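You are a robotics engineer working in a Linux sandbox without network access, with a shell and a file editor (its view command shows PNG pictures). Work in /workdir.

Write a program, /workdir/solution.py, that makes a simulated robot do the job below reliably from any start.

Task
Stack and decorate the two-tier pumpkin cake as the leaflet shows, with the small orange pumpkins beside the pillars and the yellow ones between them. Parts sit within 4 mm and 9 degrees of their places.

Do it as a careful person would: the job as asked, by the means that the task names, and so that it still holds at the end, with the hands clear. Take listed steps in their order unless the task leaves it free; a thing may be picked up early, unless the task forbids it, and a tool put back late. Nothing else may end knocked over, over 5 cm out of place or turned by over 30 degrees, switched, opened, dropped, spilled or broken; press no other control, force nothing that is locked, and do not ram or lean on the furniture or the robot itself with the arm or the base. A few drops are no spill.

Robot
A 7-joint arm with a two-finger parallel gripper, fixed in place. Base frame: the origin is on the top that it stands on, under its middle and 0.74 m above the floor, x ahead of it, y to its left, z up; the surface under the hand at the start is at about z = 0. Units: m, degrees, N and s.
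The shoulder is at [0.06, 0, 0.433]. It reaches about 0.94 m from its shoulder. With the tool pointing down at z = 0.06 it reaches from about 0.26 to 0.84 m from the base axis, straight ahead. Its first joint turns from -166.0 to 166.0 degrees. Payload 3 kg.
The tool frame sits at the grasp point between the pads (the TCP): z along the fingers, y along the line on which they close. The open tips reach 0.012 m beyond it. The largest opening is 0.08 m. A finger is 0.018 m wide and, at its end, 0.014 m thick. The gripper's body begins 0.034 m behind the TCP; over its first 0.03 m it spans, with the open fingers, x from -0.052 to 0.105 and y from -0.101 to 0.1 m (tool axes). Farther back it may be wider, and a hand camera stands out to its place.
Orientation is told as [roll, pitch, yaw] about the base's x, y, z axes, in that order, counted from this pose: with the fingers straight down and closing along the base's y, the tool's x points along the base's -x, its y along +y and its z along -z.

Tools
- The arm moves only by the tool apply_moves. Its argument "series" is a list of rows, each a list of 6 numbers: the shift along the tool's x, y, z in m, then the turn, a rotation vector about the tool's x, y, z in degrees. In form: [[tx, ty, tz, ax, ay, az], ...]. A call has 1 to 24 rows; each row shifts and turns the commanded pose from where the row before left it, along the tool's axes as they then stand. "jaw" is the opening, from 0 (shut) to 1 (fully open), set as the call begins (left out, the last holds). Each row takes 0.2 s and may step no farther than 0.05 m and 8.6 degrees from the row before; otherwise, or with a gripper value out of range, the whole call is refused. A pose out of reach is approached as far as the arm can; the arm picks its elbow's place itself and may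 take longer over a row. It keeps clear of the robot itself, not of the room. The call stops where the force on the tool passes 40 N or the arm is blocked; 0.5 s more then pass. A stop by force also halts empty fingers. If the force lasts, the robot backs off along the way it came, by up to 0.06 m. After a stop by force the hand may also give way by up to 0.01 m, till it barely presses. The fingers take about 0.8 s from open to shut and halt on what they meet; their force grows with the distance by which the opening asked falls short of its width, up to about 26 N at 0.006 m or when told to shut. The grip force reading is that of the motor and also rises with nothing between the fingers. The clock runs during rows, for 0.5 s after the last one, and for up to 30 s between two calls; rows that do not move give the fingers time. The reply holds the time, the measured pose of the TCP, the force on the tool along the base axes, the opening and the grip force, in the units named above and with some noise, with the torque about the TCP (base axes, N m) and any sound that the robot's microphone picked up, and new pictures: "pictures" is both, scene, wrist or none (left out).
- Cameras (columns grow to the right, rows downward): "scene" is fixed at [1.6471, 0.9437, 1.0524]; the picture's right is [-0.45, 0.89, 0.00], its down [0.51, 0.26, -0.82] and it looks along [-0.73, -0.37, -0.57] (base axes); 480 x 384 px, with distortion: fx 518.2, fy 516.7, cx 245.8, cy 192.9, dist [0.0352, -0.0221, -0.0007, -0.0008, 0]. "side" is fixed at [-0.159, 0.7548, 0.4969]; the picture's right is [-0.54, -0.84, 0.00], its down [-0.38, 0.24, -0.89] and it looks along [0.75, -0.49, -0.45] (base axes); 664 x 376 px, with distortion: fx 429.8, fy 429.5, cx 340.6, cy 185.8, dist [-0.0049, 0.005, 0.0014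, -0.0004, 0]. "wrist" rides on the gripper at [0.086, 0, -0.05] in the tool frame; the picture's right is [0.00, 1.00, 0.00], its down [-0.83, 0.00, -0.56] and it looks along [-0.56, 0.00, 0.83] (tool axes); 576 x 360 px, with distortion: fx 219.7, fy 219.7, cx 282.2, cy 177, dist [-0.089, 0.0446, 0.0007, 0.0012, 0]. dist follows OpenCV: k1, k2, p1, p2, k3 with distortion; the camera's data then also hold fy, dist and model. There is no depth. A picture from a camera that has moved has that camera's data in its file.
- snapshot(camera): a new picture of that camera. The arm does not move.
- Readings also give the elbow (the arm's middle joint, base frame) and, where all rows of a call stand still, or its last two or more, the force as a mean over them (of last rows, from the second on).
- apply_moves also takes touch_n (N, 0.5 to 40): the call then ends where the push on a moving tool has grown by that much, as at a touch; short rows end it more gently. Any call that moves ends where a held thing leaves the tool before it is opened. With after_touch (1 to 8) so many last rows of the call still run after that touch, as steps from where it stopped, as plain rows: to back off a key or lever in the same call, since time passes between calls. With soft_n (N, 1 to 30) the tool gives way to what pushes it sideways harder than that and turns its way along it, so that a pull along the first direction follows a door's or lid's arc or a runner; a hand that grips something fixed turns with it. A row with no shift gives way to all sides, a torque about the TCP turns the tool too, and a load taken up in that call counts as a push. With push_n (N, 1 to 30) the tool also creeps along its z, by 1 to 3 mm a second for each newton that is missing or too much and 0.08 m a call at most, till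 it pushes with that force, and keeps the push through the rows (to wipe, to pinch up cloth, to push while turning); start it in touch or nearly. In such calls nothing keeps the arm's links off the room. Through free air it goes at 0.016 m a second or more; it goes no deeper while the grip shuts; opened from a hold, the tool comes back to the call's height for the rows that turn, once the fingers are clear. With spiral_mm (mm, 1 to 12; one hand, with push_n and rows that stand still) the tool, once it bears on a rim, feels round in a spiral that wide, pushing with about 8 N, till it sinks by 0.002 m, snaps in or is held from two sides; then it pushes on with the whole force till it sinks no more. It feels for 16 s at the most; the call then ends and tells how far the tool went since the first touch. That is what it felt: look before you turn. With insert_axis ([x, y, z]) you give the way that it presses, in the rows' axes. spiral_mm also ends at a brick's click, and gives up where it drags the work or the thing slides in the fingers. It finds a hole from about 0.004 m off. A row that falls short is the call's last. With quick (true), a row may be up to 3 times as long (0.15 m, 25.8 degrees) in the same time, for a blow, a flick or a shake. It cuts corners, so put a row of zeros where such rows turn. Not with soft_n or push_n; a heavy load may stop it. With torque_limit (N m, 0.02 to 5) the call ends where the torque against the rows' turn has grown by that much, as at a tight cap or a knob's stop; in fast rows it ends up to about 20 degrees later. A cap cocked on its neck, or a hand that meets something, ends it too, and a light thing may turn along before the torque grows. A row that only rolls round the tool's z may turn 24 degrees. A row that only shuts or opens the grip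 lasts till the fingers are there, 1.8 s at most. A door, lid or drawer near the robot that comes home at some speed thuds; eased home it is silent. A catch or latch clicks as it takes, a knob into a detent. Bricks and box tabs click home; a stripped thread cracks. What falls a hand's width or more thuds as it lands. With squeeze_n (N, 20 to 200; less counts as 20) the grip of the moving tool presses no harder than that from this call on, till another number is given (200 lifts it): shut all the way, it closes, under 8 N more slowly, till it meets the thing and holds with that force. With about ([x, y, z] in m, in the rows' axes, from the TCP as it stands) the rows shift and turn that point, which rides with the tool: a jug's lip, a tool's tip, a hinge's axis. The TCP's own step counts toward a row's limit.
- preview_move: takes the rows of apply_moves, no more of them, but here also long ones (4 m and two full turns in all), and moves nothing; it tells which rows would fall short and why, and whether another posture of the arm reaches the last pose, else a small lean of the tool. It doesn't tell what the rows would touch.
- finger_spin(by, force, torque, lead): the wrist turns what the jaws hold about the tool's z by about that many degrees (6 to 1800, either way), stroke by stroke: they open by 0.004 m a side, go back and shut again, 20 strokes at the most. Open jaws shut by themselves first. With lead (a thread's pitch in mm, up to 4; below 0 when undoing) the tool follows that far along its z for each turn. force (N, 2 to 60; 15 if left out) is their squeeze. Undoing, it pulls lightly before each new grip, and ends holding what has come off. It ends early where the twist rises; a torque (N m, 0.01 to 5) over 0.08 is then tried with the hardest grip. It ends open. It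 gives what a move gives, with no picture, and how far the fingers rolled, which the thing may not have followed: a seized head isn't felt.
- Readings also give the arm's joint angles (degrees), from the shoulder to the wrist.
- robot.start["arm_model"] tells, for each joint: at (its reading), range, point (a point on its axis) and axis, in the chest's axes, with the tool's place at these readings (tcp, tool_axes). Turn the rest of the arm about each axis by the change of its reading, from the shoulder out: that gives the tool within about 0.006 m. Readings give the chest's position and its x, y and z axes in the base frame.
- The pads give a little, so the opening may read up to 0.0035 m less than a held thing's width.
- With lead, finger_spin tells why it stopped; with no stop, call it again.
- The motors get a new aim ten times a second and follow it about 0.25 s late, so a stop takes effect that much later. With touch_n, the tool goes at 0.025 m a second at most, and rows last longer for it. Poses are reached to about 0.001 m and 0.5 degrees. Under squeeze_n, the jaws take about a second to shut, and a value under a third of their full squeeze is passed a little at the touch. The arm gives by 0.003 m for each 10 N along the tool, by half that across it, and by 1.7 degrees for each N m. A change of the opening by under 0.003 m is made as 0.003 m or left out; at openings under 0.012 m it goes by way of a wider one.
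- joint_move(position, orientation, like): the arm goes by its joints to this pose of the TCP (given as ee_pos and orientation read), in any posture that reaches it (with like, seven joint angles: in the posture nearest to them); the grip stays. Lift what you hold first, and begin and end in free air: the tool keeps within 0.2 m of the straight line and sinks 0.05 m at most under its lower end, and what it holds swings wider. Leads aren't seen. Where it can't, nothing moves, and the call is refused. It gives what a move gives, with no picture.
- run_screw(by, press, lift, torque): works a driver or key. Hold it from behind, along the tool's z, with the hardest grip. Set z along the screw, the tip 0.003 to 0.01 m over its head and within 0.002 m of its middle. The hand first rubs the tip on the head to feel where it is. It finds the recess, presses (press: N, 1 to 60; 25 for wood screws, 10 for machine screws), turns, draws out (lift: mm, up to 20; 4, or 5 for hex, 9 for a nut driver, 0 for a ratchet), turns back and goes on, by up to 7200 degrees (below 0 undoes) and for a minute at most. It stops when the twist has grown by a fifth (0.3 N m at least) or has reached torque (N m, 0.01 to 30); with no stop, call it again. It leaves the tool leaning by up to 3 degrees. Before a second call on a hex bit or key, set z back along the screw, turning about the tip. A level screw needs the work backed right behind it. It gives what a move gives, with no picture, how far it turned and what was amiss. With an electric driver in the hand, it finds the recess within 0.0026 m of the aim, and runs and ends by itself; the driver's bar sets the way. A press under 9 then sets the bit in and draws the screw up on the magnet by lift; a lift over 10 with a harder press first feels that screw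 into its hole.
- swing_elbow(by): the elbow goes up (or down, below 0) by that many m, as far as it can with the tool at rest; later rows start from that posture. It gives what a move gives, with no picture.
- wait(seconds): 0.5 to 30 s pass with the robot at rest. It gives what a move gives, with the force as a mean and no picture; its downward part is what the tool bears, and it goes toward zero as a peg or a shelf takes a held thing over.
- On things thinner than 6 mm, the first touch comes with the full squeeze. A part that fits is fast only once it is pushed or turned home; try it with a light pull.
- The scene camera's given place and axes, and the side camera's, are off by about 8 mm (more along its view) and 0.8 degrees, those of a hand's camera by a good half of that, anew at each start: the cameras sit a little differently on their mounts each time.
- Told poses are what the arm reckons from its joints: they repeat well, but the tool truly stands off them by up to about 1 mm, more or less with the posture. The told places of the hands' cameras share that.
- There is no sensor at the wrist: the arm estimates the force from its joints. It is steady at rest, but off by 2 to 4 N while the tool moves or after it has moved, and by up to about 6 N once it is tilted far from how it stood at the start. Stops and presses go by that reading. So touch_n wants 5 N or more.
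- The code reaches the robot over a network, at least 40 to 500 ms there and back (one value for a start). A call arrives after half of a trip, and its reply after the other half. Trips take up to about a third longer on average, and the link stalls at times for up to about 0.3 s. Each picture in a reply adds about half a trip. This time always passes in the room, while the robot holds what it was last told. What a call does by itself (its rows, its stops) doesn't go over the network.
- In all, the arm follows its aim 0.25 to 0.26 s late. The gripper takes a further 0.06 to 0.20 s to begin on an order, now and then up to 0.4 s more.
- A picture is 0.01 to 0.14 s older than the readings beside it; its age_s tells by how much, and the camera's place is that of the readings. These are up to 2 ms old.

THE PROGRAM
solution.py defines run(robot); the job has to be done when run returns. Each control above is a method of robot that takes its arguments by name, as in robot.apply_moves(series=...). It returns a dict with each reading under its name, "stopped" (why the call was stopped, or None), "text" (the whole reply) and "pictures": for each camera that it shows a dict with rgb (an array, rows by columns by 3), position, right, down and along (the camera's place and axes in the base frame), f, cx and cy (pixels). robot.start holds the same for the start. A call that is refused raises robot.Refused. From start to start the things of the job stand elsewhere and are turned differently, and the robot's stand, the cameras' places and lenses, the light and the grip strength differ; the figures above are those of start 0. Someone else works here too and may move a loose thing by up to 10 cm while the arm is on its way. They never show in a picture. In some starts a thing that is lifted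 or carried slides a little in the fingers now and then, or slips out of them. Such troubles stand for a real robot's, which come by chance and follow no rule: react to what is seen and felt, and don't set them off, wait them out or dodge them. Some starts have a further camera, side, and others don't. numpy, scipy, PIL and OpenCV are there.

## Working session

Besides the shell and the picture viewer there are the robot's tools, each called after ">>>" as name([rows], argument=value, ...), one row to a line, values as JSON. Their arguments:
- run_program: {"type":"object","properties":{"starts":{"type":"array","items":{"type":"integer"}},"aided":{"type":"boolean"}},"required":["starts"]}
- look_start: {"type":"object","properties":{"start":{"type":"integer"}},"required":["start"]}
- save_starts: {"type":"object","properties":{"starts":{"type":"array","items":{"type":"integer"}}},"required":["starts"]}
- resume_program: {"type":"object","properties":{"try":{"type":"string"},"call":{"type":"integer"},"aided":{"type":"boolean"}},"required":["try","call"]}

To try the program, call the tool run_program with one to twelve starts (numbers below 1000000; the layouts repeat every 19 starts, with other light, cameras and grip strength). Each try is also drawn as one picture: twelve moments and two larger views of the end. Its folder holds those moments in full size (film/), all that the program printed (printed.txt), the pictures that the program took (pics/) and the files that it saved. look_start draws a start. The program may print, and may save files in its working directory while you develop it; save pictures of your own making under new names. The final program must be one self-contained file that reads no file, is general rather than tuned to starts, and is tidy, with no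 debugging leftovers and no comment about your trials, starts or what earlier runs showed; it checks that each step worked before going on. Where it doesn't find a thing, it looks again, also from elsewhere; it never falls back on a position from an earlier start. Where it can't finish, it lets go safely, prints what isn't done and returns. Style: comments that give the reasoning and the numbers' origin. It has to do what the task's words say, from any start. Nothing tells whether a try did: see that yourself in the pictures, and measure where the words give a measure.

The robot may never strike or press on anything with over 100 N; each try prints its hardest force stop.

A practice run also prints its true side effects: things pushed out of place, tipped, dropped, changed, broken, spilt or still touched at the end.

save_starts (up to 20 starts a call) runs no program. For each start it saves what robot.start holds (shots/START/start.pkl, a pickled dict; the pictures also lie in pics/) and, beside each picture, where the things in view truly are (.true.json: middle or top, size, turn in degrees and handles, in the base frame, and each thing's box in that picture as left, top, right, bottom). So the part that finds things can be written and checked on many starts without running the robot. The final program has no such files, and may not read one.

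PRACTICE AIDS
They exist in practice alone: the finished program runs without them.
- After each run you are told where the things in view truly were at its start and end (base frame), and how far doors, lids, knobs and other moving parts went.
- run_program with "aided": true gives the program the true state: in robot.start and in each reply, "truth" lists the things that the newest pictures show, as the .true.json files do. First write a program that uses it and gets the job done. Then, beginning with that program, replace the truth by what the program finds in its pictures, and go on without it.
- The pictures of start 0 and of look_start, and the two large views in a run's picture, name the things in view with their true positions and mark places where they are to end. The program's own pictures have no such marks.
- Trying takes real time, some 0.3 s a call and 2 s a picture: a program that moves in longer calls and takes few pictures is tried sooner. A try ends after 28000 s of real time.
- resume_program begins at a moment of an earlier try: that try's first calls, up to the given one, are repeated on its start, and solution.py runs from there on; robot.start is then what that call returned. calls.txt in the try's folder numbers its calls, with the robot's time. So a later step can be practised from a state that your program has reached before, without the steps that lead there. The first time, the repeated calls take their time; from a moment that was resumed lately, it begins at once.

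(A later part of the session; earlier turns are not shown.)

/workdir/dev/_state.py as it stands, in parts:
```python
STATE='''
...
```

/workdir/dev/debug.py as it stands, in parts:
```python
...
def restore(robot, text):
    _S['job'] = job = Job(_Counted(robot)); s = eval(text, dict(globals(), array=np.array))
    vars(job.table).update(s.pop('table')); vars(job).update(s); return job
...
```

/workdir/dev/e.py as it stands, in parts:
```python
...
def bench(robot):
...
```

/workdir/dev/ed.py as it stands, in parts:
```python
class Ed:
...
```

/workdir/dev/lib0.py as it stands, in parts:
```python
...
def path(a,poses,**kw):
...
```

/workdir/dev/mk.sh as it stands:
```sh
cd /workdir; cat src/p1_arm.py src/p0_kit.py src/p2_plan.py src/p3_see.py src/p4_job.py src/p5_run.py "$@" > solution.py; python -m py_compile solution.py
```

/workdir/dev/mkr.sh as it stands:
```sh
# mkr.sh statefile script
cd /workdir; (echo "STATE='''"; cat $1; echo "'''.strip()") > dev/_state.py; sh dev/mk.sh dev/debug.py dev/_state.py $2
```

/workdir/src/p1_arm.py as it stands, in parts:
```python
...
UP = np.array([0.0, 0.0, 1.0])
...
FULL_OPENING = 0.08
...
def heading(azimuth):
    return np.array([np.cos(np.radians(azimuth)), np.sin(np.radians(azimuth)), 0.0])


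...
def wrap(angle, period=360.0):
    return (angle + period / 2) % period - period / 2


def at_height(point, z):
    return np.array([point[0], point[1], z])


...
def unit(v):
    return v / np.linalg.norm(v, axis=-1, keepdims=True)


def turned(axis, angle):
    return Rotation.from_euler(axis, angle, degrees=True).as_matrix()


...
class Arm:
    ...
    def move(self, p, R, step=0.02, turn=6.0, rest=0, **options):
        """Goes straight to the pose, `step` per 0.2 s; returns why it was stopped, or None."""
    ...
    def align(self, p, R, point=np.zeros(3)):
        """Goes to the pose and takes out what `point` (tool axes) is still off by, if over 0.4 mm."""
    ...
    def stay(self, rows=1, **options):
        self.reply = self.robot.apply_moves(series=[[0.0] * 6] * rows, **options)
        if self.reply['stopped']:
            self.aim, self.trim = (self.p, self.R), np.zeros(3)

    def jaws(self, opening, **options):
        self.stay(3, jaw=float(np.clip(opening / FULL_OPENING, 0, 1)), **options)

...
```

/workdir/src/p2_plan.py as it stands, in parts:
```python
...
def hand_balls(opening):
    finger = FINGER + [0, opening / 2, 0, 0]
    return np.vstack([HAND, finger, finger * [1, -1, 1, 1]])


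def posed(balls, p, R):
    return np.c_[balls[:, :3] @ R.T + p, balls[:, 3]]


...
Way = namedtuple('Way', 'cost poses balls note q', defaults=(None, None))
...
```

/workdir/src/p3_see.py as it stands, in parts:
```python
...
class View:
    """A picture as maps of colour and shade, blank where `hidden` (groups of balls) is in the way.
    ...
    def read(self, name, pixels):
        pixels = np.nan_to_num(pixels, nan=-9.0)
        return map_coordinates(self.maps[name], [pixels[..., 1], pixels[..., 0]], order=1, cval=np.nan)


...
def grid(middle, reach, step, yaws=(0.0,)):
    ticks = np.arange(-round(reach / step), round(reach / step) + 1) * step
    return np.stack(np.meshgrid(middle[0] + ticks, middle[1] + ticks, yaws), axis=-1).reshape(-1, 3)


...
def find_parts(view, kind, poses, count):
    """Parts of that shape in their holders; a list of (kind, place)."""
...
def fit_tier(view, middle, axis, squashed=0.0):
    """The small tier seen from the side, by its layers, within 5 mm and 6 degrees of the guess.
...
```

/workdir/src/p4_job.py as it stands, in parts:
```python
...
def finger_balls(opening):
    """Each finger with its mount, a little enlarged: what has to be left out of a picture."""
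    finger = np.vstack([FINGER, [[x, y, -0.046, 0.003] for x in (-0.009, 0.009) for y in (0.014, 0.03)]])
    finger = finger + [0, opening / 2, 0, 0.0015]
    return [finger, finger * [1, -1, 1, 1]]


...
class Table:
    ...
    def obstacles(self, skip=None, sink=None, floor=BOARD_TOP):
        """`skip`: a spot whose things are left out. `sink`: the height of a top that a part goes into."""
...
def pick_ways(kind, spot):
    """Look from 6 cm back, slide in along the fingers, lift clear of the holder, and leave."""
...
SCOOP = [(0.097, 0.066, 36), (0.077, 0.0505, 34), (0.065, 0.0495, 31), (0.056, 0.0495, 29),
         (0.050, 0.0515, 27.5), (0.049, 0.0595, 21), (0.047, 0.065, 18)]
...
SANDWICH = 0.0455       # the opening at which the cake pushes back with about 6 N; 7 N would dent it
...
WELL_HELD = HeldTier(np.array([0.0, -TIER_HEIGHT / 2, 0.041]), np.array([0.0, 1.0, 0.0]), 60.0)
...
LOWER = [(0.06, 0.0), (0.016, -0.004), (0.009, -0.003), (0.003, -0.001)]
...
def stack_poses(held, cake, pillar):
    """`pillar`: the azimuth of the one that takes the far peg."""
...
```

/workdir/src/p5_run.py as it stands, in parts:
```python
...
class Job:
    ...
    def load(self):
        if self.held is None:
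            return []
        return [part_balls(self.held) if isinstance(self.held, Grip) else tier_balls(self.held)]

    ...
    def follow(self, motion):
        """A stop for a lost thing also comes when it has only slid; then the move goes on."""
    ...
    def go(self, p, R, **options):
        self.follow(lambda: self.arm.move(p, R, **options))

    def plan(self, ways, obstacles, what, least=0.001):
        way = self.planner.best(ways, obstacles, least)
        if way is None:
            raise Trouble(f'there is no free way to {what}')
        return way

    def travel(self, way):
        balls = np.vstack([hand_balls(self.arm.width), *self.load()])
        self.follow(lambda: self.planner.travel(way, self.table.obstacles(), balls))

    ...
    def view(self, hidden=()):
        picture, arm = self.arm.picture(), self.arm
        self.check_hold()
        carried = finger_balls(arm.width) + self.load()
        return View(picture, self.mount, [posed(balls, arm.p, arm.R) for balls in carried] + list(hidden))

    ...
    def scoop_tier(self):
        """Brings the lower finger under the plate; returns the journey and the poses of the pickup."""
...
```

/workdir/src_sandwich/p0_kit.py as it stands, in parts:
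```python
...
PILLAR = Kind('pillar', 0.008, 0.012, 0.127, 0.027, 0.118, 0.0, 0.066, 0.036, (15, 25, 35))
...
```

>>> resume_program(try="092_start11", call=292, aided=true)

```text
start 11: the program ran to its end; ended at 642 s after 53 calls; force stops 0; side effects: cake upper broken; cake upper is still touched; picture: runs/126_start11/film.png
truly, at the start (base frame, m): cake pillar middle [0.687, 0.38, 0.07], turned -169.0 degrees; cake pillar middle [0.751, 0.393, 0.07], turned -169.0 degrees; cake pillar middle [0.814, 0.406, 0.07], turned -169.0 degrees; small sugar pumpkin middle [0.223, 0.401, 0.036], turned -174.0 degrees; small sugar pumpkin middle [0.158, 0.394, 0.036], turned -174.0 degrees; small sugar pumpkin middle [0.165, 0.329, 0.036], turned -174.0 degrees; small sugar pumpkin middle [0.23, 0.336, 0.036], turned -174.0 degrees; small sugar pumpkin middle [0.093, 0.387, 0.036], turned -174.0 degrees; small sugar pumpkin middle [0.1, 0.322, 0.036], turned -174.0 degrees; small cake tier middle [0.781, 0.246, 0.073], turned -169.0 degrees; large sugar pumpkin middle [0.215, 0.239, 0.041], turned -174.0 degrees; cinnamon stick middle [0.13, 0.23, 0.032], turned -174.0 degrees; large cake tier middle [0.465, 0.255, 0.039], turned -180.0 degrees; cake leaflet middle [0.449, -0.026, 0.133], turned 178.0 degrees
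truly, at the end (base frame, m): cake pillar middle [0.465, 0.21, 0.07], turned -46.0 degrees; cake pillar middle [0.505, 0.278, 0.07], turned -113.0 degrees; cake pillar middle [0.425, 0.278, 0.07], turned -113.0 degrees; small sugar pumpkin middle [0.465, 0.174, 0.08], turned 6.0 degrees; small sugar pumpkin middle [0.536, 0.214, 0.08], turned 81.0 degrees; small sugar pumpkin middle [0.394, 0.295, 0.08], turned 172.0 degrees; small sugar pumpkin middle [0.464, 0.336, 0.08], turned -164.0 degrees; small sugar pumpkin middle [0.535, 0.295, 0.08], turned 147.0 degrees; small sugar pumpkin middle [0.394, 0.214, 0.08], turned 66.0 degrees; small cake tier middle [0.456, 0.26, 0.156], turned -178.0 degrees; large sugar pumpkin middle [0.215, 0.239, 0.041], turned -174.0 degrees; cinnamon stick middle [0.13, 0.23, 0.032], turned -174.0 degrees; large cake tier middle [0.465, 0.255, 0.039], turned -180.0 degrees; cake leaflet middle [0.449, -0.026, 0.133], turned 178.0 degrees; tier board middle [0.774, 0.281, 0.026], turned -169.0 degrees; decoration board middle [0.17, 0.285, 0.017], turned -174.0 degrees
1row 1.7:44.4/4.9S1 46.4/2.4 46.4/2.6 46.4/2.8
clock: 584.5
ee_pos: [0.486, 0.242, 0.1868]
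orientation: [70.2, -0.1, 59.7]
contact_force: [1.2, 0.4, 1.3]
mean force: [0.62, 0.86, 2.01]
moment: [-0.54, -0.43, 0.07]
grip_width: 0.0444
grip_force: 4.9
joint angles: [9.5, 44.5, 4.0, 100.9, 38.5, 95.2, -65.5]
elbow: [0.3352, 0.0519, 0.6009]
joints allow a turn about the tool's z of: [190.0, -190.0]
chest position: [-0.0, 0.0002, 0.433]
chest axes: [[1.0, 0.0, 0.0], [0.0, 1.0, 0.0], [0.0, 0.0, 1.0]]
stopped in row 1: the held thing left the tool; the commanded pose is now the measured one
move 1.7:39.2/13.2S1 46.0/1.7 46.0/1.9 46.0/1.8
quick 1.6:39.2/12.8S1 46.0/1.4 46.0/2.1 46.0/1.6
sq20 2.7:45.8/3.3 45.6/2.4 45.6/2.4 45.6/2.1
two 1.6:56.2/0.2 1.4:46.0/0.5S1 45.6/0.6 46.0/1.5 46.0/2.1
1row 1.5:38.8/11.5S1 46.2/2.1 46.2/1.3 46.2/1.6
1row44 1.6:42.8/4.5S1 42.8/4.0 42.8/4.0 42.8/4.2
  out -6.5 tilt 24.1 roll -0.1 yaw -177 p 21.7 rel [  0.2 -28.1  45.2] 42.8/4.2 sq 0.23
```

```bash
cd /workdir; cp dev/e3.py dev/e.py; cat >> dev/e.py <<'EOF'
def run(robot):
    job,arm,P,rep,st,enter,call=bench(robot); Z=[0.0]*6; M=[0.0002,0,0,0,0,0]; N=[-0.0002,0,0,0,0,0]
    enter(); J=lambda mm: mm/80
    def after(): return ' '.join('%.1f/%.1f'%(r['grip_width']*1e3,r['grip_force']) for r in [job.robot.wait(seconds=0.5) for _ in range(2)])
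    def opened(w=80): call([Z],jaw=J(w),squeeze_n=200)
    for w0,w in ((80,45),(80,45),(60,45),(60,45),(56,45),(56,45),(60,44),(60,44),(64,44),(80,44)):
        opened(w0); print(w0,w,call([Z],jaw=J(w),squeeze_n=20),after(),call([M]),call([N]))
    rep(''); opened()
EOF
sh dev/mkr.sh runs/092_start11/state292_add_part.txt dev/e.py
```

```text
(no output)
```

>>> resume_program(try="092_start11", call=292, aided=true)

```text
start 11: the program ran to its end; ended at 676 s after 76 calls; force stops 0; side effects: cake upper broken; cake upper is still touched; picture: runs/127_start11/film.png
truly, at the start (base frame, m): cake pillar middle [0.687, 0.38, 0.07], turned -169.0 degrees; cake pillar middle [0.751, 0.393, 0.07], turned -169.0 degrees; cake pillar middle [0.814, 0.406, 0.07], turned -169.0 degrees; small sugar pumpkin middle [0.223, 0.401, 0.036], turned -174.0 degrees; small sugar pumpkin middle [0.158, 0.394, 0.036], turned -174.0 degrees; small sugar pumpkin middle [0.165, 0.329, 0.036], turned -174.0 degrees; small sugar pumpkin middle [0.23, 0.336, 0.036], turned -174.0 degrees; small sugar pumpkin middle [0.093, 0.387, 0.036], turned -174.0 degrees; small sugar pumpkin middle [0.1, 0.322, 0.036], turned -174.0 degrees; small cake tier middle [0.781, 0.246, 0.073], turned -169.0 degrees; large sugar pumpkin middle [0.215, 0.239, 0.041], turned -174.0 degrees; cinnamon stick middle [0.13, 0.23, 0.032], turned -174.0 degrees; large cake tier middle [0.465, 0.255, 0.039], turned -180.0 degrees; cake leaflet middle [0.449, -0.026, 0.133], turned 178.0 degrees
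truly, at the end (base frame, m): cake pillar middle [0.465, 0.21, 0.07], turned -46.0 degrees; cake pillar middle [0.505, 0.278, 0.07], turned -113.0 degrees; cake pillar middle [0.425, 0.278, 0.07], turned -112.0 degrees; small sugar pumpkin middle [0.465, 0.174, 0.08], turned 6.0 degrees; small sugar pumpkin middle [0.536, 0.214, 0.08], turned 81.0 degrees; small sugar pumpkin middle [0.394, 0.295, 0.08], turned 172.0 degrees; small sugar pumpkin middle [0.464, 0.336, 0.08], turned -164.0 degrees; small sugar pumpkin middle [0.535, 0.295, 0.08], turned 147.0 degrees; small sugar pumpkin middle [0.394, 0.214, 0.08], turned 66.0 degrees; small cake tier middle [0.456, 0.26, 0.156], turned -178.0 degrees; large sugar pumpkin middle [0.215, 0.239, 0.041], turned -174.0 degrees; cinnamon stick middle [0.13, 0.23, 0.032], turned -174.0 degrees; large cake tier middle [0.465, 0.255, 0.039], turned -180.0 degrees; cake leaflet middle [0.449, -0.026, 0.133], turned 178.0 degrees; tier board middle [0.774, 0.281, 0.026], turned -169.0 degrees; decoration board middle [0.17, 0.285, 0.017], turned -174.0 degrees
80 45 3.3:45.6/6.6 45.6/6.9 45.6/7.1 4.1:45.6/6.3 1.2:45.6/6.9
80 45 3.4:45.6/6.1 45.6/6.9 45.6/6.1 4.0:45.6/6.7 1.2:45.6/5.9
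60 45 2.4:45.6/5.4 45.6/6.8 45.6/6.4 4.0:45.6/6.5 1.2:45.6/6.2
60 45 2.5:45.0/0.9S1 45.4/2.5 45.4/2.3 4.0:45.4/2.0 1.2:45.4/1.5
56 45 1.8:38.4/14.0S1 44.4/2.3 44.4/2.2 4.0:44.4/3.0 1.2:44.4/2.1
56 45 1.7:43.8/4.0S1 43.6/2.9 43.6/3.2 4.1:43.6/3.2 1.1:43.6/2.8
60 44 1.7:44.2/4.5 44.0/2.3 44.0/2.4 3.9:44.0/3.0S1 1.1:43.8/2.2
60 44 2.0:44.2/3.4 44.2/2.2 44.2/2.7 4.0:44.2/2.7 1.2:44.2/1.9
64 44 2.2:44.4/2.6 44.4/2.3 44.4/2.3 4.0:44.4/2.3 1.1:44.4/2.4
80 44 3.2:43.8/2.6S1 43.6/2.4 43.6/2.7 4.1:43.6/2.9 1.2:43.6/2.4
  out -6.4 tilt 23.9 roll 0.2 yaw -176 p 20.9 rel [  0.5 -29.   46.1] 43.6/2.5 sq 0.22
```

```bash
cd /workdir; cp dev/e3.py dev/e.py; cat >> dev/e.py <<'EOF'
def run(robot):
    job,arm,P,rep,st,enter,call=bench(robot); Z=[0.0]*6; M=[0,0.003,0,0,0,0]; N=[0,-0.003,0,0,0,0]
    enter(); J=lambda mm: mm/80
    def after(n):
        o=[]
        for _ in range(n): t=arm.reply['clock']; arm.reply=job.robot.wait(seconds=0.5); o.append('%.1f:'%(arm.reply['clock']-t)+st())
        return ' '.join(o)
    def opened(w=80): call([Z],jaw=J(w),squeeze_n=200)
    for sq in (20,20,20,20,20,20,200,200,200):
        opened(); call([N]); print(sq,call([M],jaw=J(45),squeeze_n=sq),after(3))
    rep(''); opened()
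EOF
sh dev/mkr.sh runs/092_start11/state292_add_part.txt dev/e.py
```

```text
(no output)
```

>>> resume_program(try="092_start11", call=292, aided=true)

```text
start 11: the program ran to its end; ended at 664 s after 70 calls; force stops 0; side effects: cake upper broken; cake upper is still touched; picture: runs/128_start11/film.png
truly, at the start (base frame, m): cake pillar middle [0.687, 0.38, 0.07], turned -169.0 degrees; cake pillar middle [0.751, 0.393, 0.07], turned -169.0 degrees; cake pillar middle [0.814, 0.406, 0.07], turned -169.0 degrees; small sugar pumpkin middle [0.223, 0.401, 0.036], turned -174.0 degrees; small sugar pumpkin middle [0.158, 0.394, 0.036], turned -174.0 degrees; small sugar pumpkin middle [0.165, 0.329, 0.036], turned -174.0 degrees; small sugar pumpkin middle [0.23, 0.336, 0.036], turned -174.0 degrees; small sugar pumpkin middle [0.093, 0.387, 0.036], turned -174.0 degrees; small sugar pumpkin middle [0.1, 0.322, 0.036], turned -174.0 degrees; small cake tier middle [0.781, 0.246, 0.073], turned -169.0 degrees; large sugar pumpkin middle [0.215, 0.239, 0.041], turned -174.0 degrees; cinnamon stick middle [0.13, 0.23, 0.032], turned -174.0 degrees; large cake tier middle [0.465, 0.255, 0.039], turned -180.0 degrees; cake leaflet middle [0.449, -0.026, 0.133], turned 178.0 degrees
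truly, at the end (base frame, m): cake pillar middle [0.465, 0.21, 0.07], turned -47.0 degrees; cake pillar middle [0.505, 0.278, 0.07], turned -113.0 degrees; cake pillar middle [0.425, 0.278, 0.07], turned -112.0 degrees; small sugar pumpkin middle [0.465, 0.174, 0.08], turned 6.0 degrees; small sugar pumpkin middle [0.536, 0.214, 0.08], turned 81.0 degrees; small sugar pumpkin middle [0.394, 0.295, 0.08], turned 172.0 degrees; small sugar pumpkin middle [0.464, 0.336, 0.08], turned -164.0 degrees; small sugar pumpkin middle [0.535, 0.295, 0.08], turned 147.0 degrees; small sugar pumpkin middle [0.394, 0.214, 0.08], turned 66.0 degrees; small cake tier middle [0.456, 0.261, 0.156], turned -177.0 degrees; large sugar pumpkin middle [0.215, 0.239, 0.041], turned -174.0 degrees; cinnamon stick middle [0.13, 0.23, 0.032], turned -174.0 degrees; large cake tier middle [0.465, 0.255, 0.039], turned -180.0 degrees; cake leaflet middle [0.449, -0.026, 0.133], turned 178.0 degrees; tier board middle [0.774, 0.281, 0.026], turned -169.0 degrees; decoration board middle [0.17, 0.285, 0.017], turned -174.0 degrees
20 1.7:58.0/0.0 1.4:45.6/6.6 1.5:45.6/6.2 1.5:45.6/6.5
20 1.7:61.6/0.4 1.4:45.8/6.4 1.5:45.8/6.5 1.4:45.8/6.2
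20 1.7:59.6/0.1 1.5:45.2/6.8 1.4:45.2/6.6 1.5:45.2/7.3
20 1.6:58.0/0.1 1.5:45.2/7.1 1.4:45.2/6.8 1.4:45.2/6.6
20 1.7:62.0/0.6 1.4:45.8/6.8 1.4:45.6/6.3 1.5:45.6/6.6
20 1.6:60.6/0.9 1.5:45.2/6.7 1.4:45.2/7.2 1.5:45.2/6.9
200 1.9:44.8/1.2S1 1.4:45.2/2.3 1.4:45.2/2.9 1.4:45.2/2.2
200 1.8:45.6/1.0S1 1.5:44.6/2.6 1.4:44.6/2.6 1.5:44.6/2.5
200 1.1:45.6/3.9 1.5:45.2/1.6 1.4:45.2/1.7 1.4:45.2/2.6
  out -6.2 tilt 24.4 roll 0.6 yaw -176 p 20.1 rel [ -0.4 -29.2  43.3] 45.2/1.8 sq 0.20
```

```bash
cd /workdir; cat dev/ed.py; python - <<'EOF'
import sys; sys.path.insert(0,'dev')
from ed import Ed
e=Ed('p4_job')
e("(0.049, 0.0595, 21), (0.047, 0.065, 18)]","(0.0495, 0.058, 22), (0.047, 0.060, 19.5)]")
e("SANDWICH = 0.0455 ","SANDWICH = 0.045 ")
e=Ed('p1_arm')
e('''    def picture(self):''','''    def wait(self, seconds):
        self.reply = self.robot.wait(seconds=seconds)

    def picture(self):''')
e=Ed('p5_run')
e("for pose in poses[5:len(SCOOP) + 1]:","for pose in poses[5:len(SCOOP)]:")
e("        self.arm.jaws(SANDWICH)\n","        self.close_on_tier(poses[len(SCOOP)])\n")
e('''    def take_tier(self):''','''    def close_on_tier(self, pose):
        """The jaws start to close slowly with the last step, and meet the cake once the arm is at rest."""
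        self.go(*pose, jaw=SANDWICH / FULL_OPENING, squeeze_n=20)
        self.arm.wait(1.5)

    def take_tier(self):''')
EOF
cat > dev/e3.py <<'EOF'
def tier_rep(job,base,az):
    arm=job.arm; e=heading(az)
    def rep(tag):
        pic=arm.picture(); t=[t for t in arm.reply['truth'] if t['name']=='small cake tier'][0]
        a=np.radians(t['tilt']); e=unit(at_height(-arm.R[:,2],0)); ax=np.cos(a)*UP-np.sin(a)*e; c=t['centre']-0.021*ax
        f=fit_tier(View(pic,job.mount,[posed(b,arm.p,arm.R) for b in finger_balls(arm.width)]),c,ax,squashed=max(0,1-arm.width/0.054))
        if f: c,ax=f[:2]
        print(tag,'' if f else 'nofit','tilt %.1f roll %.1f yaw %d'%(np.degrees(np.arcsin(-ax@e)),np.degrees(np.arcsin(ax@np.cross(UP,e))),t['yaw']),arm.R.T@(c-arm.p)*1e3,'%.1f/%.1f'%(arm.width*1e3,arm.squeeze),'S' if arm.reply['stopped'] else '',flush=True)
        return (arm.R.T@(c-arm.p))[2]
    return rep
def trials(robot,cases,lift=True):
    global SANDWICH
    job=restore(robot,STATE); arm=job.arm; table=job.table
    base=[table.board.middle]; rep=tier_rep(job,base,0)
    job.check_hold=lambda: None
    best=job.planner.best; cache={}
    def cbest(ways,ob,least=0.001):
        if least!=0.0005: return best(ways,ob,least)
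        if not cache: cache[0]=best(ways,ob,least)
        return cache[0]
    job.planner.best=cbest
    def st(): return '%.1f/%.1f%s'%(arm.width*1e3,arm.squeeze,'S' if arm.reply['stopped'] else '')
    for case in cases:
        SCOOP[-1]=(0.047,case[1]/1e3,case[2]); SANDWICH=case[0]/1e3
        try: journey,poses=job.scoop_tier()
        except Trouble: return
        base[0]=table.board.middle
        o=[case,'over %.1f'%((table.tier-table.board.middle)@heading(journey.azimuth)*1e3)]
        arm.move(*poses[len(SCOOP)],jaw=SANDWICH/.08,squeeze_n=20); o.append(st()); arm.wait(1.5); o.append(st())
        print(*o,end=' '); depth=rep('')
        if lift and depth<0.046:
            o=[]; job.held=WELL_HELD._replace(offset=journey.offset)
            for pose in poses[len(SCOOP)+1:-1]: arm.move(*pose,step=0.004,turn=1.5); o.append(st())
            arm.stay(8); o.append(st())
            rep('    '+' '.join(o))
            job.go(*poses[len(SCOOP)+1],step=0.005); job.go(*poses[len(SCOOP)],step=0.003,turn=1.5)
        job.held=None; arm.jaws(0.08,squeeze_n=200)
        for pose in poses[len(SCOOP)-1::-1]: job.go(*pose,step=0.005 if pose is not poses[0] else 0.02,turn=2)
def bench(robot):
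    job=restore(robot,STATE); arm=job.arm; table=job.table
    base=[table.cake.middle]; rep=tier_rep(job,base,0); job.check_hold=lambda: None
    def st(): return '%.1f/%.1f%s'%(arm.width*1e3,arm.squeeze,'S'+arm.reply['stopped'][15] if arm.reply['stopped'] else '')
    pillar=min(table.cake.yaw+np.array([0,120,240]),key=lambda a:abs(wrap(a-150)))
    P=stack_poses(WELL_HELD._replace(middle=np.array([0,-0.028,0.040]),axis=turned('x',3)@[0,1,0]),table.cake,pillar)
    def enter():
        arm.jaws(0.08); job.travel(job.plan([Way(0,[P[-1]],[hand_balls(0.08)])],table.obstacles(),'x'))
        job.go(*P[-2]); job.follow(lambda: arm.align(*P[-3]))
        for i in range(len(P)-4,len(LOWER)-2,-1): job.go(*P[i],step=0.003,turn=1.5)
    def call(rows,**k):
        t=arm.reply['clock']; arm.reply=job.robot.apply_moves(series=rows,**k); return '%.1f:'%(arm.reply['clock']-t)+st()
    return job,arm,P,rep,st,enter,call
EOF
cp dev/e3.py dev/e.py; cat >> dev/e.py <<'EOF'
def run(robot):
    trials(robot,[(45,60,19.5)]*7)
EOF
sh dev/mkr.sh runs/092_start11/state248_take_tier.txt dev/e.py
```

```text
class Ed:
    def __init__(s,n): s.p=f'/workdir/src/{n}.py'; s.s=open(s.p).read()
    def __call__(s,a,b):
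        assert s.s.count(a)==1,(s.s.count(a),a)
        s.s=s.s.replace(a,b); open(s.p,'w').write(s.s)
    def between(s,a,b,new):
        i=s.s.index(a); j=s.s.index(b,i) if b else len(s.s); s.s=s.s[:i]+new+s.s[j:]; open(s.p,'w').write(s.s)
```

>>> resume_program(try="092_start11", call=248, aided=true)

```text
start 11: the program ran to its end; ended at 911 s after 211 calls; force stops 0; side effects: cake upper broken; picture: runs/129_start11/film.png
truly, at the start (base frame, m): cake pillar middle [0.687, 0.38, 0.07], turned -169.0 degrees; cake pillar middle [0.751, 0.393, 0.07], turned -169.0 degrees; cake pillar middle [0.814, 0.406, 0.07], turned -169.0 degrees; small sugar pumpkin middle [0.223, 0.401, 0.036], turned -174.0 degrees; small sugar pumpkin middle [0.158, 0.394, 0.036], turned -174.0 degrees; small sugar pumpkin middle [0.165, 0.329, 0.036], turned -174.0 degrees; small sugar pumpkin middle [0.23, 0.336, 0.036], turned -174.0 degrees; small sugar pumpkin middle [0.093, 0.387, 0.036], turned -174.0 degrees; small sugar pumpkin middle [0.1, 0.322, 0.036], turned -174.0 degrees; small cake tier middle [0.781, 0.246, 0.073], turned -169.0 degrees; large sugar pumpkin middle [0.215, 0.239, 0.041], turned -174.0 degrees; cinnamon stick middle [0.13, 0.23, 0.032], turned -174.0 degrees; large cake tier middle [0.465, 0.255, 0.039], turned -180.0 degrees; cake leaflet middle [0.449, -0.026, 0.133], turned 178.0 degrees
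truly, at the end (base frame, m): cake pillar middle [0.465, 0.21, 0.07], turned -46.0 degrees; cake pillar middle [0.505, 0.278, 0.07], turned -113.0 degrees; cake pillar middle [0.426, 0.278, 0.07], turned -121.0 degrees; small sugar pumpkin middle [0.465, 0.174, 0.08], turned 6.0 degrees; small sugar pumpkin middle [0.536, 0.214, 0.08], turned 81.0 degrees; small sugar pumpkin middle [0.394, 0.295, 0.08], turned 172.0 degrees; small sugar pumpkin middle [0.465, 0.336, 0.08], turned -164.0 degrees; small sugar pumpkin middle [0.536, 0.295, 0.08], turned 147.0 degrees; small sugar pumpkin middle [0.394, 0.214, 0.08], turned 66.0 degrees; small cake tier middle [0.857, 0.274, 0.049], turned -143.0 degrees; large sugar pumpkin middle [0.215, 0.239, 0.041], turned -174.0 degrees; cinnamon stick middle [0.13, 0.23, 0.032], turned -174.0 degrees; tier board middle [0.774, 0.281, 0.026], turned -169.0 degrees; large cake tier middle [0.465, 0.255, 0.039], turned -180.0 degrees
(45, 60, 19.5) over 8.5 60.4/0.1 44.8/5.3   tilt 19.2 roll -0.3 yaw -171 [ -0.3 -26.8  39.3] 44.8/5.2 
    45.0/6.5 45.0/6.8 45.0/6.4  tilt 14.5 roll 0.2 yaw -170 [  0.3 -27.4  39.1] 45.0/6.0 
(45, 60, 19.5) over 8.8 60.2/0.0 45.0/5.5   tilt 19.3 roll -0.0 yaw -169 [  0.4 -26.9  42.2] 45.0/4.8 
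    45.2/5.9 45.2/6.0 45.2/6.2  tilt 14.3 roll -0.0 yaw -168 [  0.8 -27.5  41.7] 45.2/6.7 
(45, 60, 19.5) over 9.4 60.8/0.2 44.4/5.2   tilt 19.1 roll 0.0 yaw -169 [  0.  -27.1  39.1] 44.4/5.9 
    44.8/7.2 44.8/7.1 44.8/6.9  tilt 14.9 roll -0.0 yaw -168 [  0.4 -27.7  39. ] 44.8/6.7 
(45, 60, 19.5) over 7.9 56.8/0.7 45.2/5.7   tilt 18.8 roll -0.0 yaw -168 [  1.4 -26.6  39.9] 45.2/5.6 
    45.4/5.7 45.4/6.2 45.4/5.4  tilt 14.6 roll 0.2 yaw -167 [  1.4 -27.4  40. ] 45.4/5.9 
(45, 60, 19.5) over 8.6 57.8/0.5 45.2/1.4   tilt 19.0 roll 0.7 yaw -168 [  0.7 -27.   42.6] 45.2/1.4 
    45.8/4.3 44.8/0.1S 44.8/0.0 nofit tilt 27.0 roll -0.0 yaw -143 [-28.4 -67.6 117.1] 44.8/0.1 
TROUBLE measure_tier the small tier is not on its pedestal
```

```bash
cd /workdir; tail -16 runs/097_start0/solution.py | cut -c1-220; grep -n "jaw 0.047" -B1 -A4 runs/097_start0/all.txt | head -12 | cut -c1-170; echo; tail -12 runs/098_start0/solution.py | cut -c1-220;  grep -n "jaw 0.047" -A4 runs/098_start0/all.txt | head -12 | cut -c1-170; echo; tail -8 runs/106_start0/solution.py | cut -c1-220
```

```text
    return arm,az,e,rep,(lambda *s: scoop_pose(B,az,*s))
def series(robot,arm,w,n=22,**k):
    arm.reply=robot.apply_moves(series=[[0.0003,0,0,0,0,0]],jaw=w/0.08,**k); t0=arm.reply['clock']; out=['%.1f/%.1f'%(arm.width*1e3,arm.squeeze)]; ims=[]
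    for i in range(n):
        r=robot.snapshot(camera='wrist'); im=r['pictures']['wrist']['rgb']; ims.append(im[235:300:2,170:420]); 
        t=[t for t in r['truth'] if t['name']=='small cake tier'][0]
        out.append('%d,%d'%(t['centre'][1]*1e3+.5,t['tilt']))
    arm.stay(); out.append('%.1f/%.1f'%(arm.width*1e3,arm.squeeze)); print(w,*out,'dt %.2f'%((arm.reply['clock']-t0-0.8)/n)); cv2.imwrite('ser%d.png'%(w*1e4),np.vstack(ims)[...,::-1])
def run(robot):
    arm,az,e,rep,S=setup(robot,[-3.9,0.4,-8,-6,4.1,2],[0.7565,0.209,0]); sg=1
    for still,w in [(0,0.0475),(0,0.0465),(0,0.046),(0,0.0455),(0,0.045),(0,0.0465),(1,0.047),(1,0.0465),(1,0.046)]:
        sg=-sg; t0=arm.reply['clock']; out=[]
        for i in range(4):
            k=dict(jaw=w/0.08) if i==0 else {}
            arm.reply=robot.apply_moves(series=[[0.0003*sg*(-1)**i*(not still),0,0,0,0,0]],**k); out.append('%.1f:%.1f/%.1f%s'%(arm.reply['clock']-t0,arm.width*1e3,arm.squeeze,'S' if arm.reply['stopped'] else ''))
        print(still,w,*out,end=' '); rep('',0.15); arm.jaws(0.06)

    arm,az,e,rep,S=setup(robot,[-3.9,0.4,-8,-6,4.1,2],[0.7565,0.209,0])
    def rel():
        r=robot.snapshot(camera='wrist'); t=[t for t in r['truth'] if t['name']=='small cake tier'][0]
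        return np.round(arm.R.T@(t['centre']-arm.p)*1e3,1),t['tilt']
    for w in [0.0475,0.048,0.047,0.0465,0.046,0.0455,0.045,0.0485]:
        t0=arm.reply['clock']; out=[]
        for i in range(4):
            k=dict(jaw=w/0.08) if i==0 else {}
            arm.reply=robot.apply_moves(series=[[0,0.002*(-1)**i,0,0,0,0]],**k); out.append('%.1f:%.1f/%.1f%s'%(arm.reply['clock']-t0,arm.width*1e3,arm.squeeze,'S' if arm.reply['stopped'] else ''))
        print(w,*out,*rel())
        if arm.squeeze<0.5: break
        arm.jaws(0.06)

    for d in (-2,-3,-4):
        arm.jaws(0.056); print('moving',order(W+d/1e3))
    arm.jaws(0.056); arm.jaws(W-0.001); arm.move(arm.p+0.012*UP,arm.R,step=0.003); o=[rd()]
    for i in range(4): arm.reply=robot.wait(seconds=0.5); o.append(rd())
    print('lifted',*o); arm.move(arm.p-0.012*UP,arm.R,step=0.003)
    for d in (0,-1,-2):
        arm.jaws(0.056,squeeze_n=20); print('sq20',order(W+d/1e3))
    arm.jaws(0.056)
```

```bash
cd /workdir; ls runs/092_start11/state* | head -5; ls runs/092_start2/state* | head -4; cp dev/e3.py dev/e.py; cat >> dev/e.py <<'EOF'
def run(robot):
    job=restore(robot,STATE); arm=job.arm; table=job.table; Z=[0.0]*6
    spot=[s for k,s in table.waiting if k is PILLAR][0]
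    way=job.planner.best(pick_ways(PILLAR,spot),table.obstacles(skip=spot)); arm.jaws(0.036); job.travel(way)
    f=find_parts(job.view(),PILLAR,grid(spot,0.006,0.003),1); poses=[(p+f[0][1]-spot,R) for p,R in way.poses]
    job.go(*poses[1]); job.go(*poses[2],step=0.008)
    def st(): return '%.1f/%.1f%s'%(arm.width*1e3,arm.squeeze,'S' if arm.reply['stopped'] else '')
    def call(rows,**k):
        t=arm.reply['clock']; arm.reply=job.robot.apply_moves(series=rows,**k); return '%.1f:'%(arm.reply['clock']-t)+st()
    for sq in (200,20):
      for w in (17,16.5,16,15.5,15,14.5,14,13,12):
        call([Z],jaw=30/80,squeeze_n=sq); print(sq,w,call([Z],jaw=w/80),call([Z]),call([Z]))
    call([Z],jaw=30/80)
EOF
sh dev/mkr.sh $(ls runs/092_start11/state*add_part.txt | sed -n 2p) dev/e.py
```

```text
runs/092_start11/state000_survey.txt
runs/092_start11/state014_add_part.txt
runs/092_start11/state022_set_in.txt
runs/092_start11/state038_add_part.txt
runs/092_start11/state046_set_in.txt
runs/092_start2/state000_survey.txt
runs/092_start2/state016_add_part.txt
runs/092_start2/state024_set_in.txt
runs/092_start2/state040_add_part.txt
```

>>> resume_program(try="092_start11", call=38, aided=true)

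```text
start 11: the program ran to its end; ended at 194 s after 78 calls; force stops 0; side effects: none; picture: runs/130_start11/film.png
truly, at the start (base frame, m): cake pillar middle [0.687, 0.38, 0.07], turned -169.0 degrees; cake pillar middle [0.751, 0.393, 0.07], turned -169.0 degrees; cake pillar middle [0.814, 0.406, 0.07], turned -169.0 degrees; small sugar pumpkin middle [0.223, 0.401, 0.036], turned -174.0 degrees; small sugar pumpkin middle [0.158, 0.394, 0.036], turned -174.0 degrees; small sugar pumpkin middle [0.165, 0.329, 0.036], turned -174.0 degrees; small sugar pumpkin middle [0.23, 0.336, 0.036], turned -174.0 degrees; small sugar pumpkin middle [0.093, 0.387, 0.036], turned -174.0 degrees; small sugar pumpkin middle [0.1, 0.322, 0.036], turned -174.0 degrees; small cake tier middle [0.781, 0.246, 0.073], turned -169.0 degrees; large sugar pumpkin middle [0.215, 0.239, 0.041], turned -174.0 degrees; cinnamon stick middle [0.13, 0.23, 0.032], turned -174.0 degrees; large cake tier middle [0.465, 0.255, 0.039], turned -180.0 degrees; cake leaflet middle [0.449, -0.026, 0.133], turned 178.0 degrees
truly, at the end (base frame, m): cake pillar middle [0.465, 0.21, 0.07], turned -46.0 degrees; cake pillar middle [0.75, 0.393, 0.07], turned -170.0 degrees; cake pillar middle [0.814, 0.406, 0.07], turned -169.0 degrees; small sugar pumpkin middle [0.223, 0.401, 0.036], turned -174.0 degrees; small sugar pumpkin middle [0.158, 0.394, 0.036], turned -174.0 degrees; small sugar pumpkin middle [0.165, 0.329, 0.036], turned -174.0 degrees; small sugar pumpkin middle [0.23, 0.336, 0.036], turned -174.0 degrees; small sugar pumpkin middle [0.093, 0.387, 0.036], turned -174.0 degrees; small sugar pumpkin middle [0.1, 0.322, 0.036], turned -174.0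 degrees; small cake tier middle [0.781, 0.246, 0.073], turned -169.0 degrees; large sugar pumpkin middle [0.215, 0.239, 0.041], turned -174.0 degrees; cinnamon stick middle [0.13, 0.23, 0.032], turned -174.0 degrees; tier board middle [0.774, 0.281, 0.026], turned -169.0 degrees; large cake tier middle [0.465, 0.255, 0.039], turned 180.0 degrees
200 17 1.4:17.0/0.1 1.1:17.0/0.0 1.2:17.0/0.0
200 16.5 1.5:17.0/0.1 1.2:17.0/0.0 1.2:17.0/0.0
200 16 1.5:16.0/0.0 1.2:16.0/0.1 1.1:16.0/0.0
200 15.5 1.3:16.0/0.1 1.2:16.0/0.1 1.1:16.0/0.0
200 15 1.3:15.2/0.6 1.1:15.2/0.4 1.2:15.2/0.9
200 14.5 1.4:14.6/39.0 1.0:14.6/40.1S 1.1:14.6/40.6
200 14 1.4:14.8/17.4 1.1:14.8/17.3 1.2:14.8/17.1
200 13 1.8:14.8/17.8 1.1:14.8/17.4 1.2:14.8/17.5
200 12 1.5:14.6/23.1 1.2:14.6/23.5 1.1:14.6/23.0
20 17 1.7:16.6/0.0 1.2:16.6/0.2 1.2:16.6/0.0
20 16.5 1.6:19.0/0.1 1.1:16.0/0.1 1.2:16.0/0.1
20 16 1.9:16.2/0.0 1.2:16.2/0.1 1.1:16.2/0.1
20 15.5 1.7:15.6/0.1 1.2:15.6/0.0 1.1:15.6/0.0
20 15 1.7:15.6/0.1 1.2:15.6/0.0 1.1:15.6/0.1
20 14.5 1.8:15.6/0.2 1.1:15.6/0.0 1.2:15.6/0.1
20 14 1.7:14.8/17.1 1.2:14.8/16.9 1.1:14.8/17.0
20 13 2.2:14.8/16.5 1.1:14.8/17.4 1.1:14.8/17.5
20 12 2.2:14.8/16.6 1.2:14.8/17.2 1.1:14.8/17.1
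```

```bash
cd /workdir; python - <<'EOF'
s=open('dev/e3.py').read()
s=s.replace("o.append(st()); arm.wait(1.5); o.append(st())","o.append(st()); time.sleep(2.5); arm.reply=job.robot.apply_moves(series=[[0.0]*6]); o.append(st())")
open('dev/e3.py','w').write(s)
EOF
cp dev/e3.py dev/e.py; cat >> dev/e.py <<'EOF'
def run(robot):
    trials(robot,[(45,60,19.5)]*12,lift=False)
EOF
sh dev/mkr.sh runs/092_start11/state248_take_tier.txt dev/e.py; grep -n "jaw 0.0450" -A2 runs/129_start11/all.txt | tail -4 | cut -c1-160
```

```text
--
188:188 apply 1 jaw 0.0450 864.3 [0.7584, 0.2243, 0.0967] [70.7, 0.1, -48.7] [7.4, 2.7, 0.5] 0.0578 0.5 
189-189 wait 0  866.7 [0.758, 0.2243, 0.0964] [70.7, 0.0, -48.7] [7.4, 2.7, 1.8] 0.0452 1.4 
190-190 apply 1  867.8 [0.7579, 0.2243, 0.0963] [70.7, 0.0, -48.7] [7.4, 2.6, 1.7] 0.0452 1.4 
```

>>> resume_program(try="092_start11", call=248, aided=true)

```text
start 11: the program ran to its end; ended at 753 s after 131 calls; force stops 0; side effects: cake upper broken; picture: runs/131_start11/film.png
truly, at the start (base frame, m): cake pillar middle [0.687, 0.38, 0.07], turned -169.0 degrees; cake pillar middle [0.751, 0.393, 0.07], turned -169.0 degrees; cake pillar middle [0.814, 0.406, 0.07], turned -169.0 degrees; small sugar pumpkin middle [0.223, 0.401, 0.036], turned -174.0 degrees; small sugar pumpkin middle [0.158, 0.394, 0.036], turned -174.0 degrees; small sugar pumpkin middle [0.165, 0.329, 0.036], turned -174.0 degrees; small sugar pumpkin middle [0.23, 0.336, 0.036], turned -174.0 degrees; small sugar pumpkin middle [0.093, 0.387, 0.036], turned -174.0 degrees; small sugar pumpkin middle [0.1, 0.322, 0.036], turned -174.0 degrees; small cake tier middle [0.781, 0.246, 0.073], turned -169.0 degrees; large sugar pumpkin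 middle [0.215, 0.239, 0.041], turned -174.0 degrees; cinnamon stick middle [0.13, 0.23, 0.032], turned -174.0 degrees; large cake tier middle [0.465, 0.255, 0.039], turned -180.0 degrees; cake leaflet middle [0.449, -0.026, 0.133], turned 178.0 degrees
truly, at the end (base frame, m): cake pillar middle [0.465, 0.21, 0.07], turned -46.0 degrees; cake pillar middle [0.505, 0.278, 0.07], turned -113.0 degrees; cake pillar middle [0.426, 0.278, 0.07], turned -121.0 degrees; small sugar pumpkin middle [0.465, 0.174, 0.08], turned 6.0 degrees; small sugar pumpkin middle [0.536, 0.214, 0.08], turned 81.0 degrees; small sugar pumpkin middle [0.394, 0.295, 0.08], turned 172.0 degrees; small sugar pumpkin middle [0.465, 0.336, 0.08], turned -164.0 degrees; small sugar pumpkin middle [0.536, 0.295, 0.08], turned 147.0 degrees; small sugar pumpkin middle [0.394, 0.214, 0.08], turned 66.0 degrees; small cake tier middle [0.775, 0.24, 0.07], turned -168.0 degrees; large sugar pumpkin middle [0.215, 0.239, 0.041], turned -174.0 degrees; cinnamon stick middle [0.13, 0.23, 0.032], turned -174.0 degrees; tier board middle [0.774, 0.281, 0.026], turned -169.0 degrees; large cake tier middle [0.465, 0.255, 0.039], turned -180.0 degrees; cake leaflet middle [0.449, -0.026, 0.133], turned 178.0 degrees
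(45, 60, 19.5) over 8.6 60.4/0.7 45.2/4.2   tilt 19.0 roll 0.5 yaw -170 [ -0.5 -27.1  38.6] 45.2/5.4 
(45, 60, 19.5) over 9.1 60.6/0.3 45.4/1.7   tilt 19.2 roll 1.0 yaw -169 [ -0.2 -26.8  42.2] 45.2/1.8 
(45, 60, 19.5) over 6.2 60.4/0.6 45.2/1.2   tilt 19.0 roll 0.8 yaw -169 [  1.2 -26.8  44.6] 45.2/1.4
```

```bash
cd /workdir; cat runs/106_start0/printed.txt | tail -9 | cut -c1-150; tail -n +8 runs/105_start11/printed.txt | cut -c1-150; tail -n +8 runs/105_start0/printed.txt | cut -c1-150; tail -12 runs/105_start0/solution.py | cut -c1-200; grep -c STOP runs/092_start*/log.txt; grep -h "STOP" runs/092_start11/log.txt runs/092_start0/log.txt | cut -c1-110
```

```text
still 40.2 43.6/15.6 1.7s 43.6/15.4 43.6/14.9 43.6/15.2
still 39.2 43.6/15.2 2.0s 43.6/15.6 43.6/15.8 43.6/15.9
moving 41.2: 43.9/10.1 43.9/10.0 43.9/10.1
moving 40.2: 43.6/15.0 43.6/15.5 43.6/15.0
moving 39.2: 43.6/17.5 43.6/17.2 43.6/17.5
lifted 43.9/8.1 43.9/7.2 43.9/7.7 43.9/7.9 43.9/7.6
sq20 43.2: 44.3/3.4 44.3/2.5 44.3/3.1
sq20 42.2: 43.9/4.9 43.9/5.0 43.9/4.9
sq20 41.2: 43.6/9.5 43.6/10.0 43.6/9.8
A 42.8: 43.6/4.1 43.6/4.1 43.6/3.9
A 41.8: 43.4/8.3 43.4/8.0 43.4/7.7
B 43.8: 43.8/0.2 43.8/0.3 43.8/0.1
B 44.8: 44.8/0.1 44.8/0.2 44.8/0.0
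B 45.8: 45.6/0.1 45.6/0.1 45.6/0.1
C 47.8: 47.6/0.1 47.6/0.2 | 45.3: 44.8/0.2 44.8/0.0 44.8/0.0
C 47.3: 47.6/0.2 47.6/0.1 | 45.3: 44.8/0.1 44.8/0.0 44.8/0.1
C 46.8: 46.8/0.1 46.8/0.1 | 44.5: 43.6/1.2 43.6/0.3 43.6/0.5
C 46.3: 46.8/0.0 46.8/0.1 | 44.5: 43.6/0.1 43.6/0.6 43.6/0.4
C 45.8: 45.6/0.0 45.6/0.0 | 43.3: 43.6/4.1 43.6/3.7 43.6/3.3
A 43.2: 44.3/2.4 44.3/2.9 44.3/2.2
A 42.2: 43.9/7.2 43.9/8.2 43.9/7.5
B 44.2: 44.3/0.5 44.3/0.1 44.3/0.5
B 45.2: 45.4/0.0 45.4/0.0 45.4/0.1
B 46.2: 46.4/0.0 46.4/0.0 46.4/0.1
C 48.2: 48.2/0.1 48.2/0.1 | 45.9: 45.4/0.0 45.4/0.0 45.4/0.1
C 47.7: 47.2/0.0 47.2/0.1 | 44.9: 44.3/0.3 44.3/0.6 44.3/0.0
C 47.2: 47.5/0.1 47.5/0.1 | 45.2: 44.3/0.1 44.3/0.1 44.3/0.1
C 46.7: 46.4/0.1 46.4/0.0 | 44.1: 44.3/1.7 44.3/2.6 44.3/1.7
C 46.2: 46.1/0.0 46.1/0.1 | 43.8: 44.3/2.5 44.3/3.0 44.3/2.5
    def rd(): return '%.1f/%.1f'%(arm.width*1e3,arm.squeeze)
    def order(w,n=2):
        arm.reply=robot.apply_moves(series=[[0.0001,0,0,0,0,0]],jaw=w/0.08); o=['%.1f:'%(w*1e3),rd()+'S'*bool(arm.reply['stopped'])]
        for i in range(n): arm.reply=robot.apply_moves(series=[[0.0001*(-1)**(i+1),0,0,0,0,0]]); o.append(rd()+'S'*bool(arm.reply['stopped']))
        return ' '.join(o)
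    W=arm.width
    for d in (3,2.5,2,1.5,1,0.5,0,-1):
        arm.jaws(0.056); print('A',order(W+d/1e3))
    for d in (1,2,3):
        arm.jaws(0.0); print('B',order(W+d/1e3))
    for d in (5,4.5,4,3.5,3):
        arm.jaws(0.056); a=order(W+d/1e3,1); print('C',a,'|',order(arm.width-0.0023))
runs/092_start0/log.txt:2
runs/092_start11/log.txt:1
runs/092_start12/log.txt:1
runs/092_start2/log.txt:1
runs/092_start5/log.txt:0
runs/092_start9/log.txt:2
  519 c274    STOP apply_moves stopped in row 2: the held thing left the tool; the commanded pose is  [3.5, 0.
  425 c263    STOP apply_moves stopped in row 3: the held thing left the tool; the commanded pose is  [1.3, -5
  429 c265    STOP apply_moves stopped in row 5: the held thing left the tool; the commanded pose is  [0.3, -4
```

```bash
cd /workdir; ls shots/0/pics shots/0; python - <<'EOF'
import json,glob
f=sorted(glob.glob('shots/0/pics/*scene*true.json'))[0]
d=json.load(open(f))
for t in (d if isinstance(d,list) else d.get('things',d)):
    if 'tier' in t['name'] or 'large' in t['name']: print(t)
EOF
```

```text
shots/0:
pics
start.pkl

shots/0/pics:
000_scene.json
000_scene.png
000_scene.true.json
000_side.json
000_side.png
000_side.true.json
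000_wrist.json
000_wrist.png
000_wrist.true.json
{'name': 'small cake tier', 'centre': [0.757, 0.209, 0.073], 'size': [0.136, 0.136, 0.066], 'yaw': -177.0, 'tilt': 0, 'foot_top_z': [0.04, 0.106], 'box': [129, 220, 176, 262]}
{'name': 'large sugar pumpkin', 'centre': [0.244, 0.21, 0.041], 'size': [0.044, 0.044, 0.054], 'yaw': -178.0, 'tilt': 0, 'foot_top_z': [0.014, 0.068], 'box': [229, 156, 241, 167]}
{'name': 'large cake tier', 'centre': [0.465, 0.255, 0.039], 'size': [0.25, 0.25, 0.078], 'yaw': -180.0, 'tilt': 0, 'foot_top_z': [0.0, 0.078], 'box': [178, 172, 254, 234]}
```

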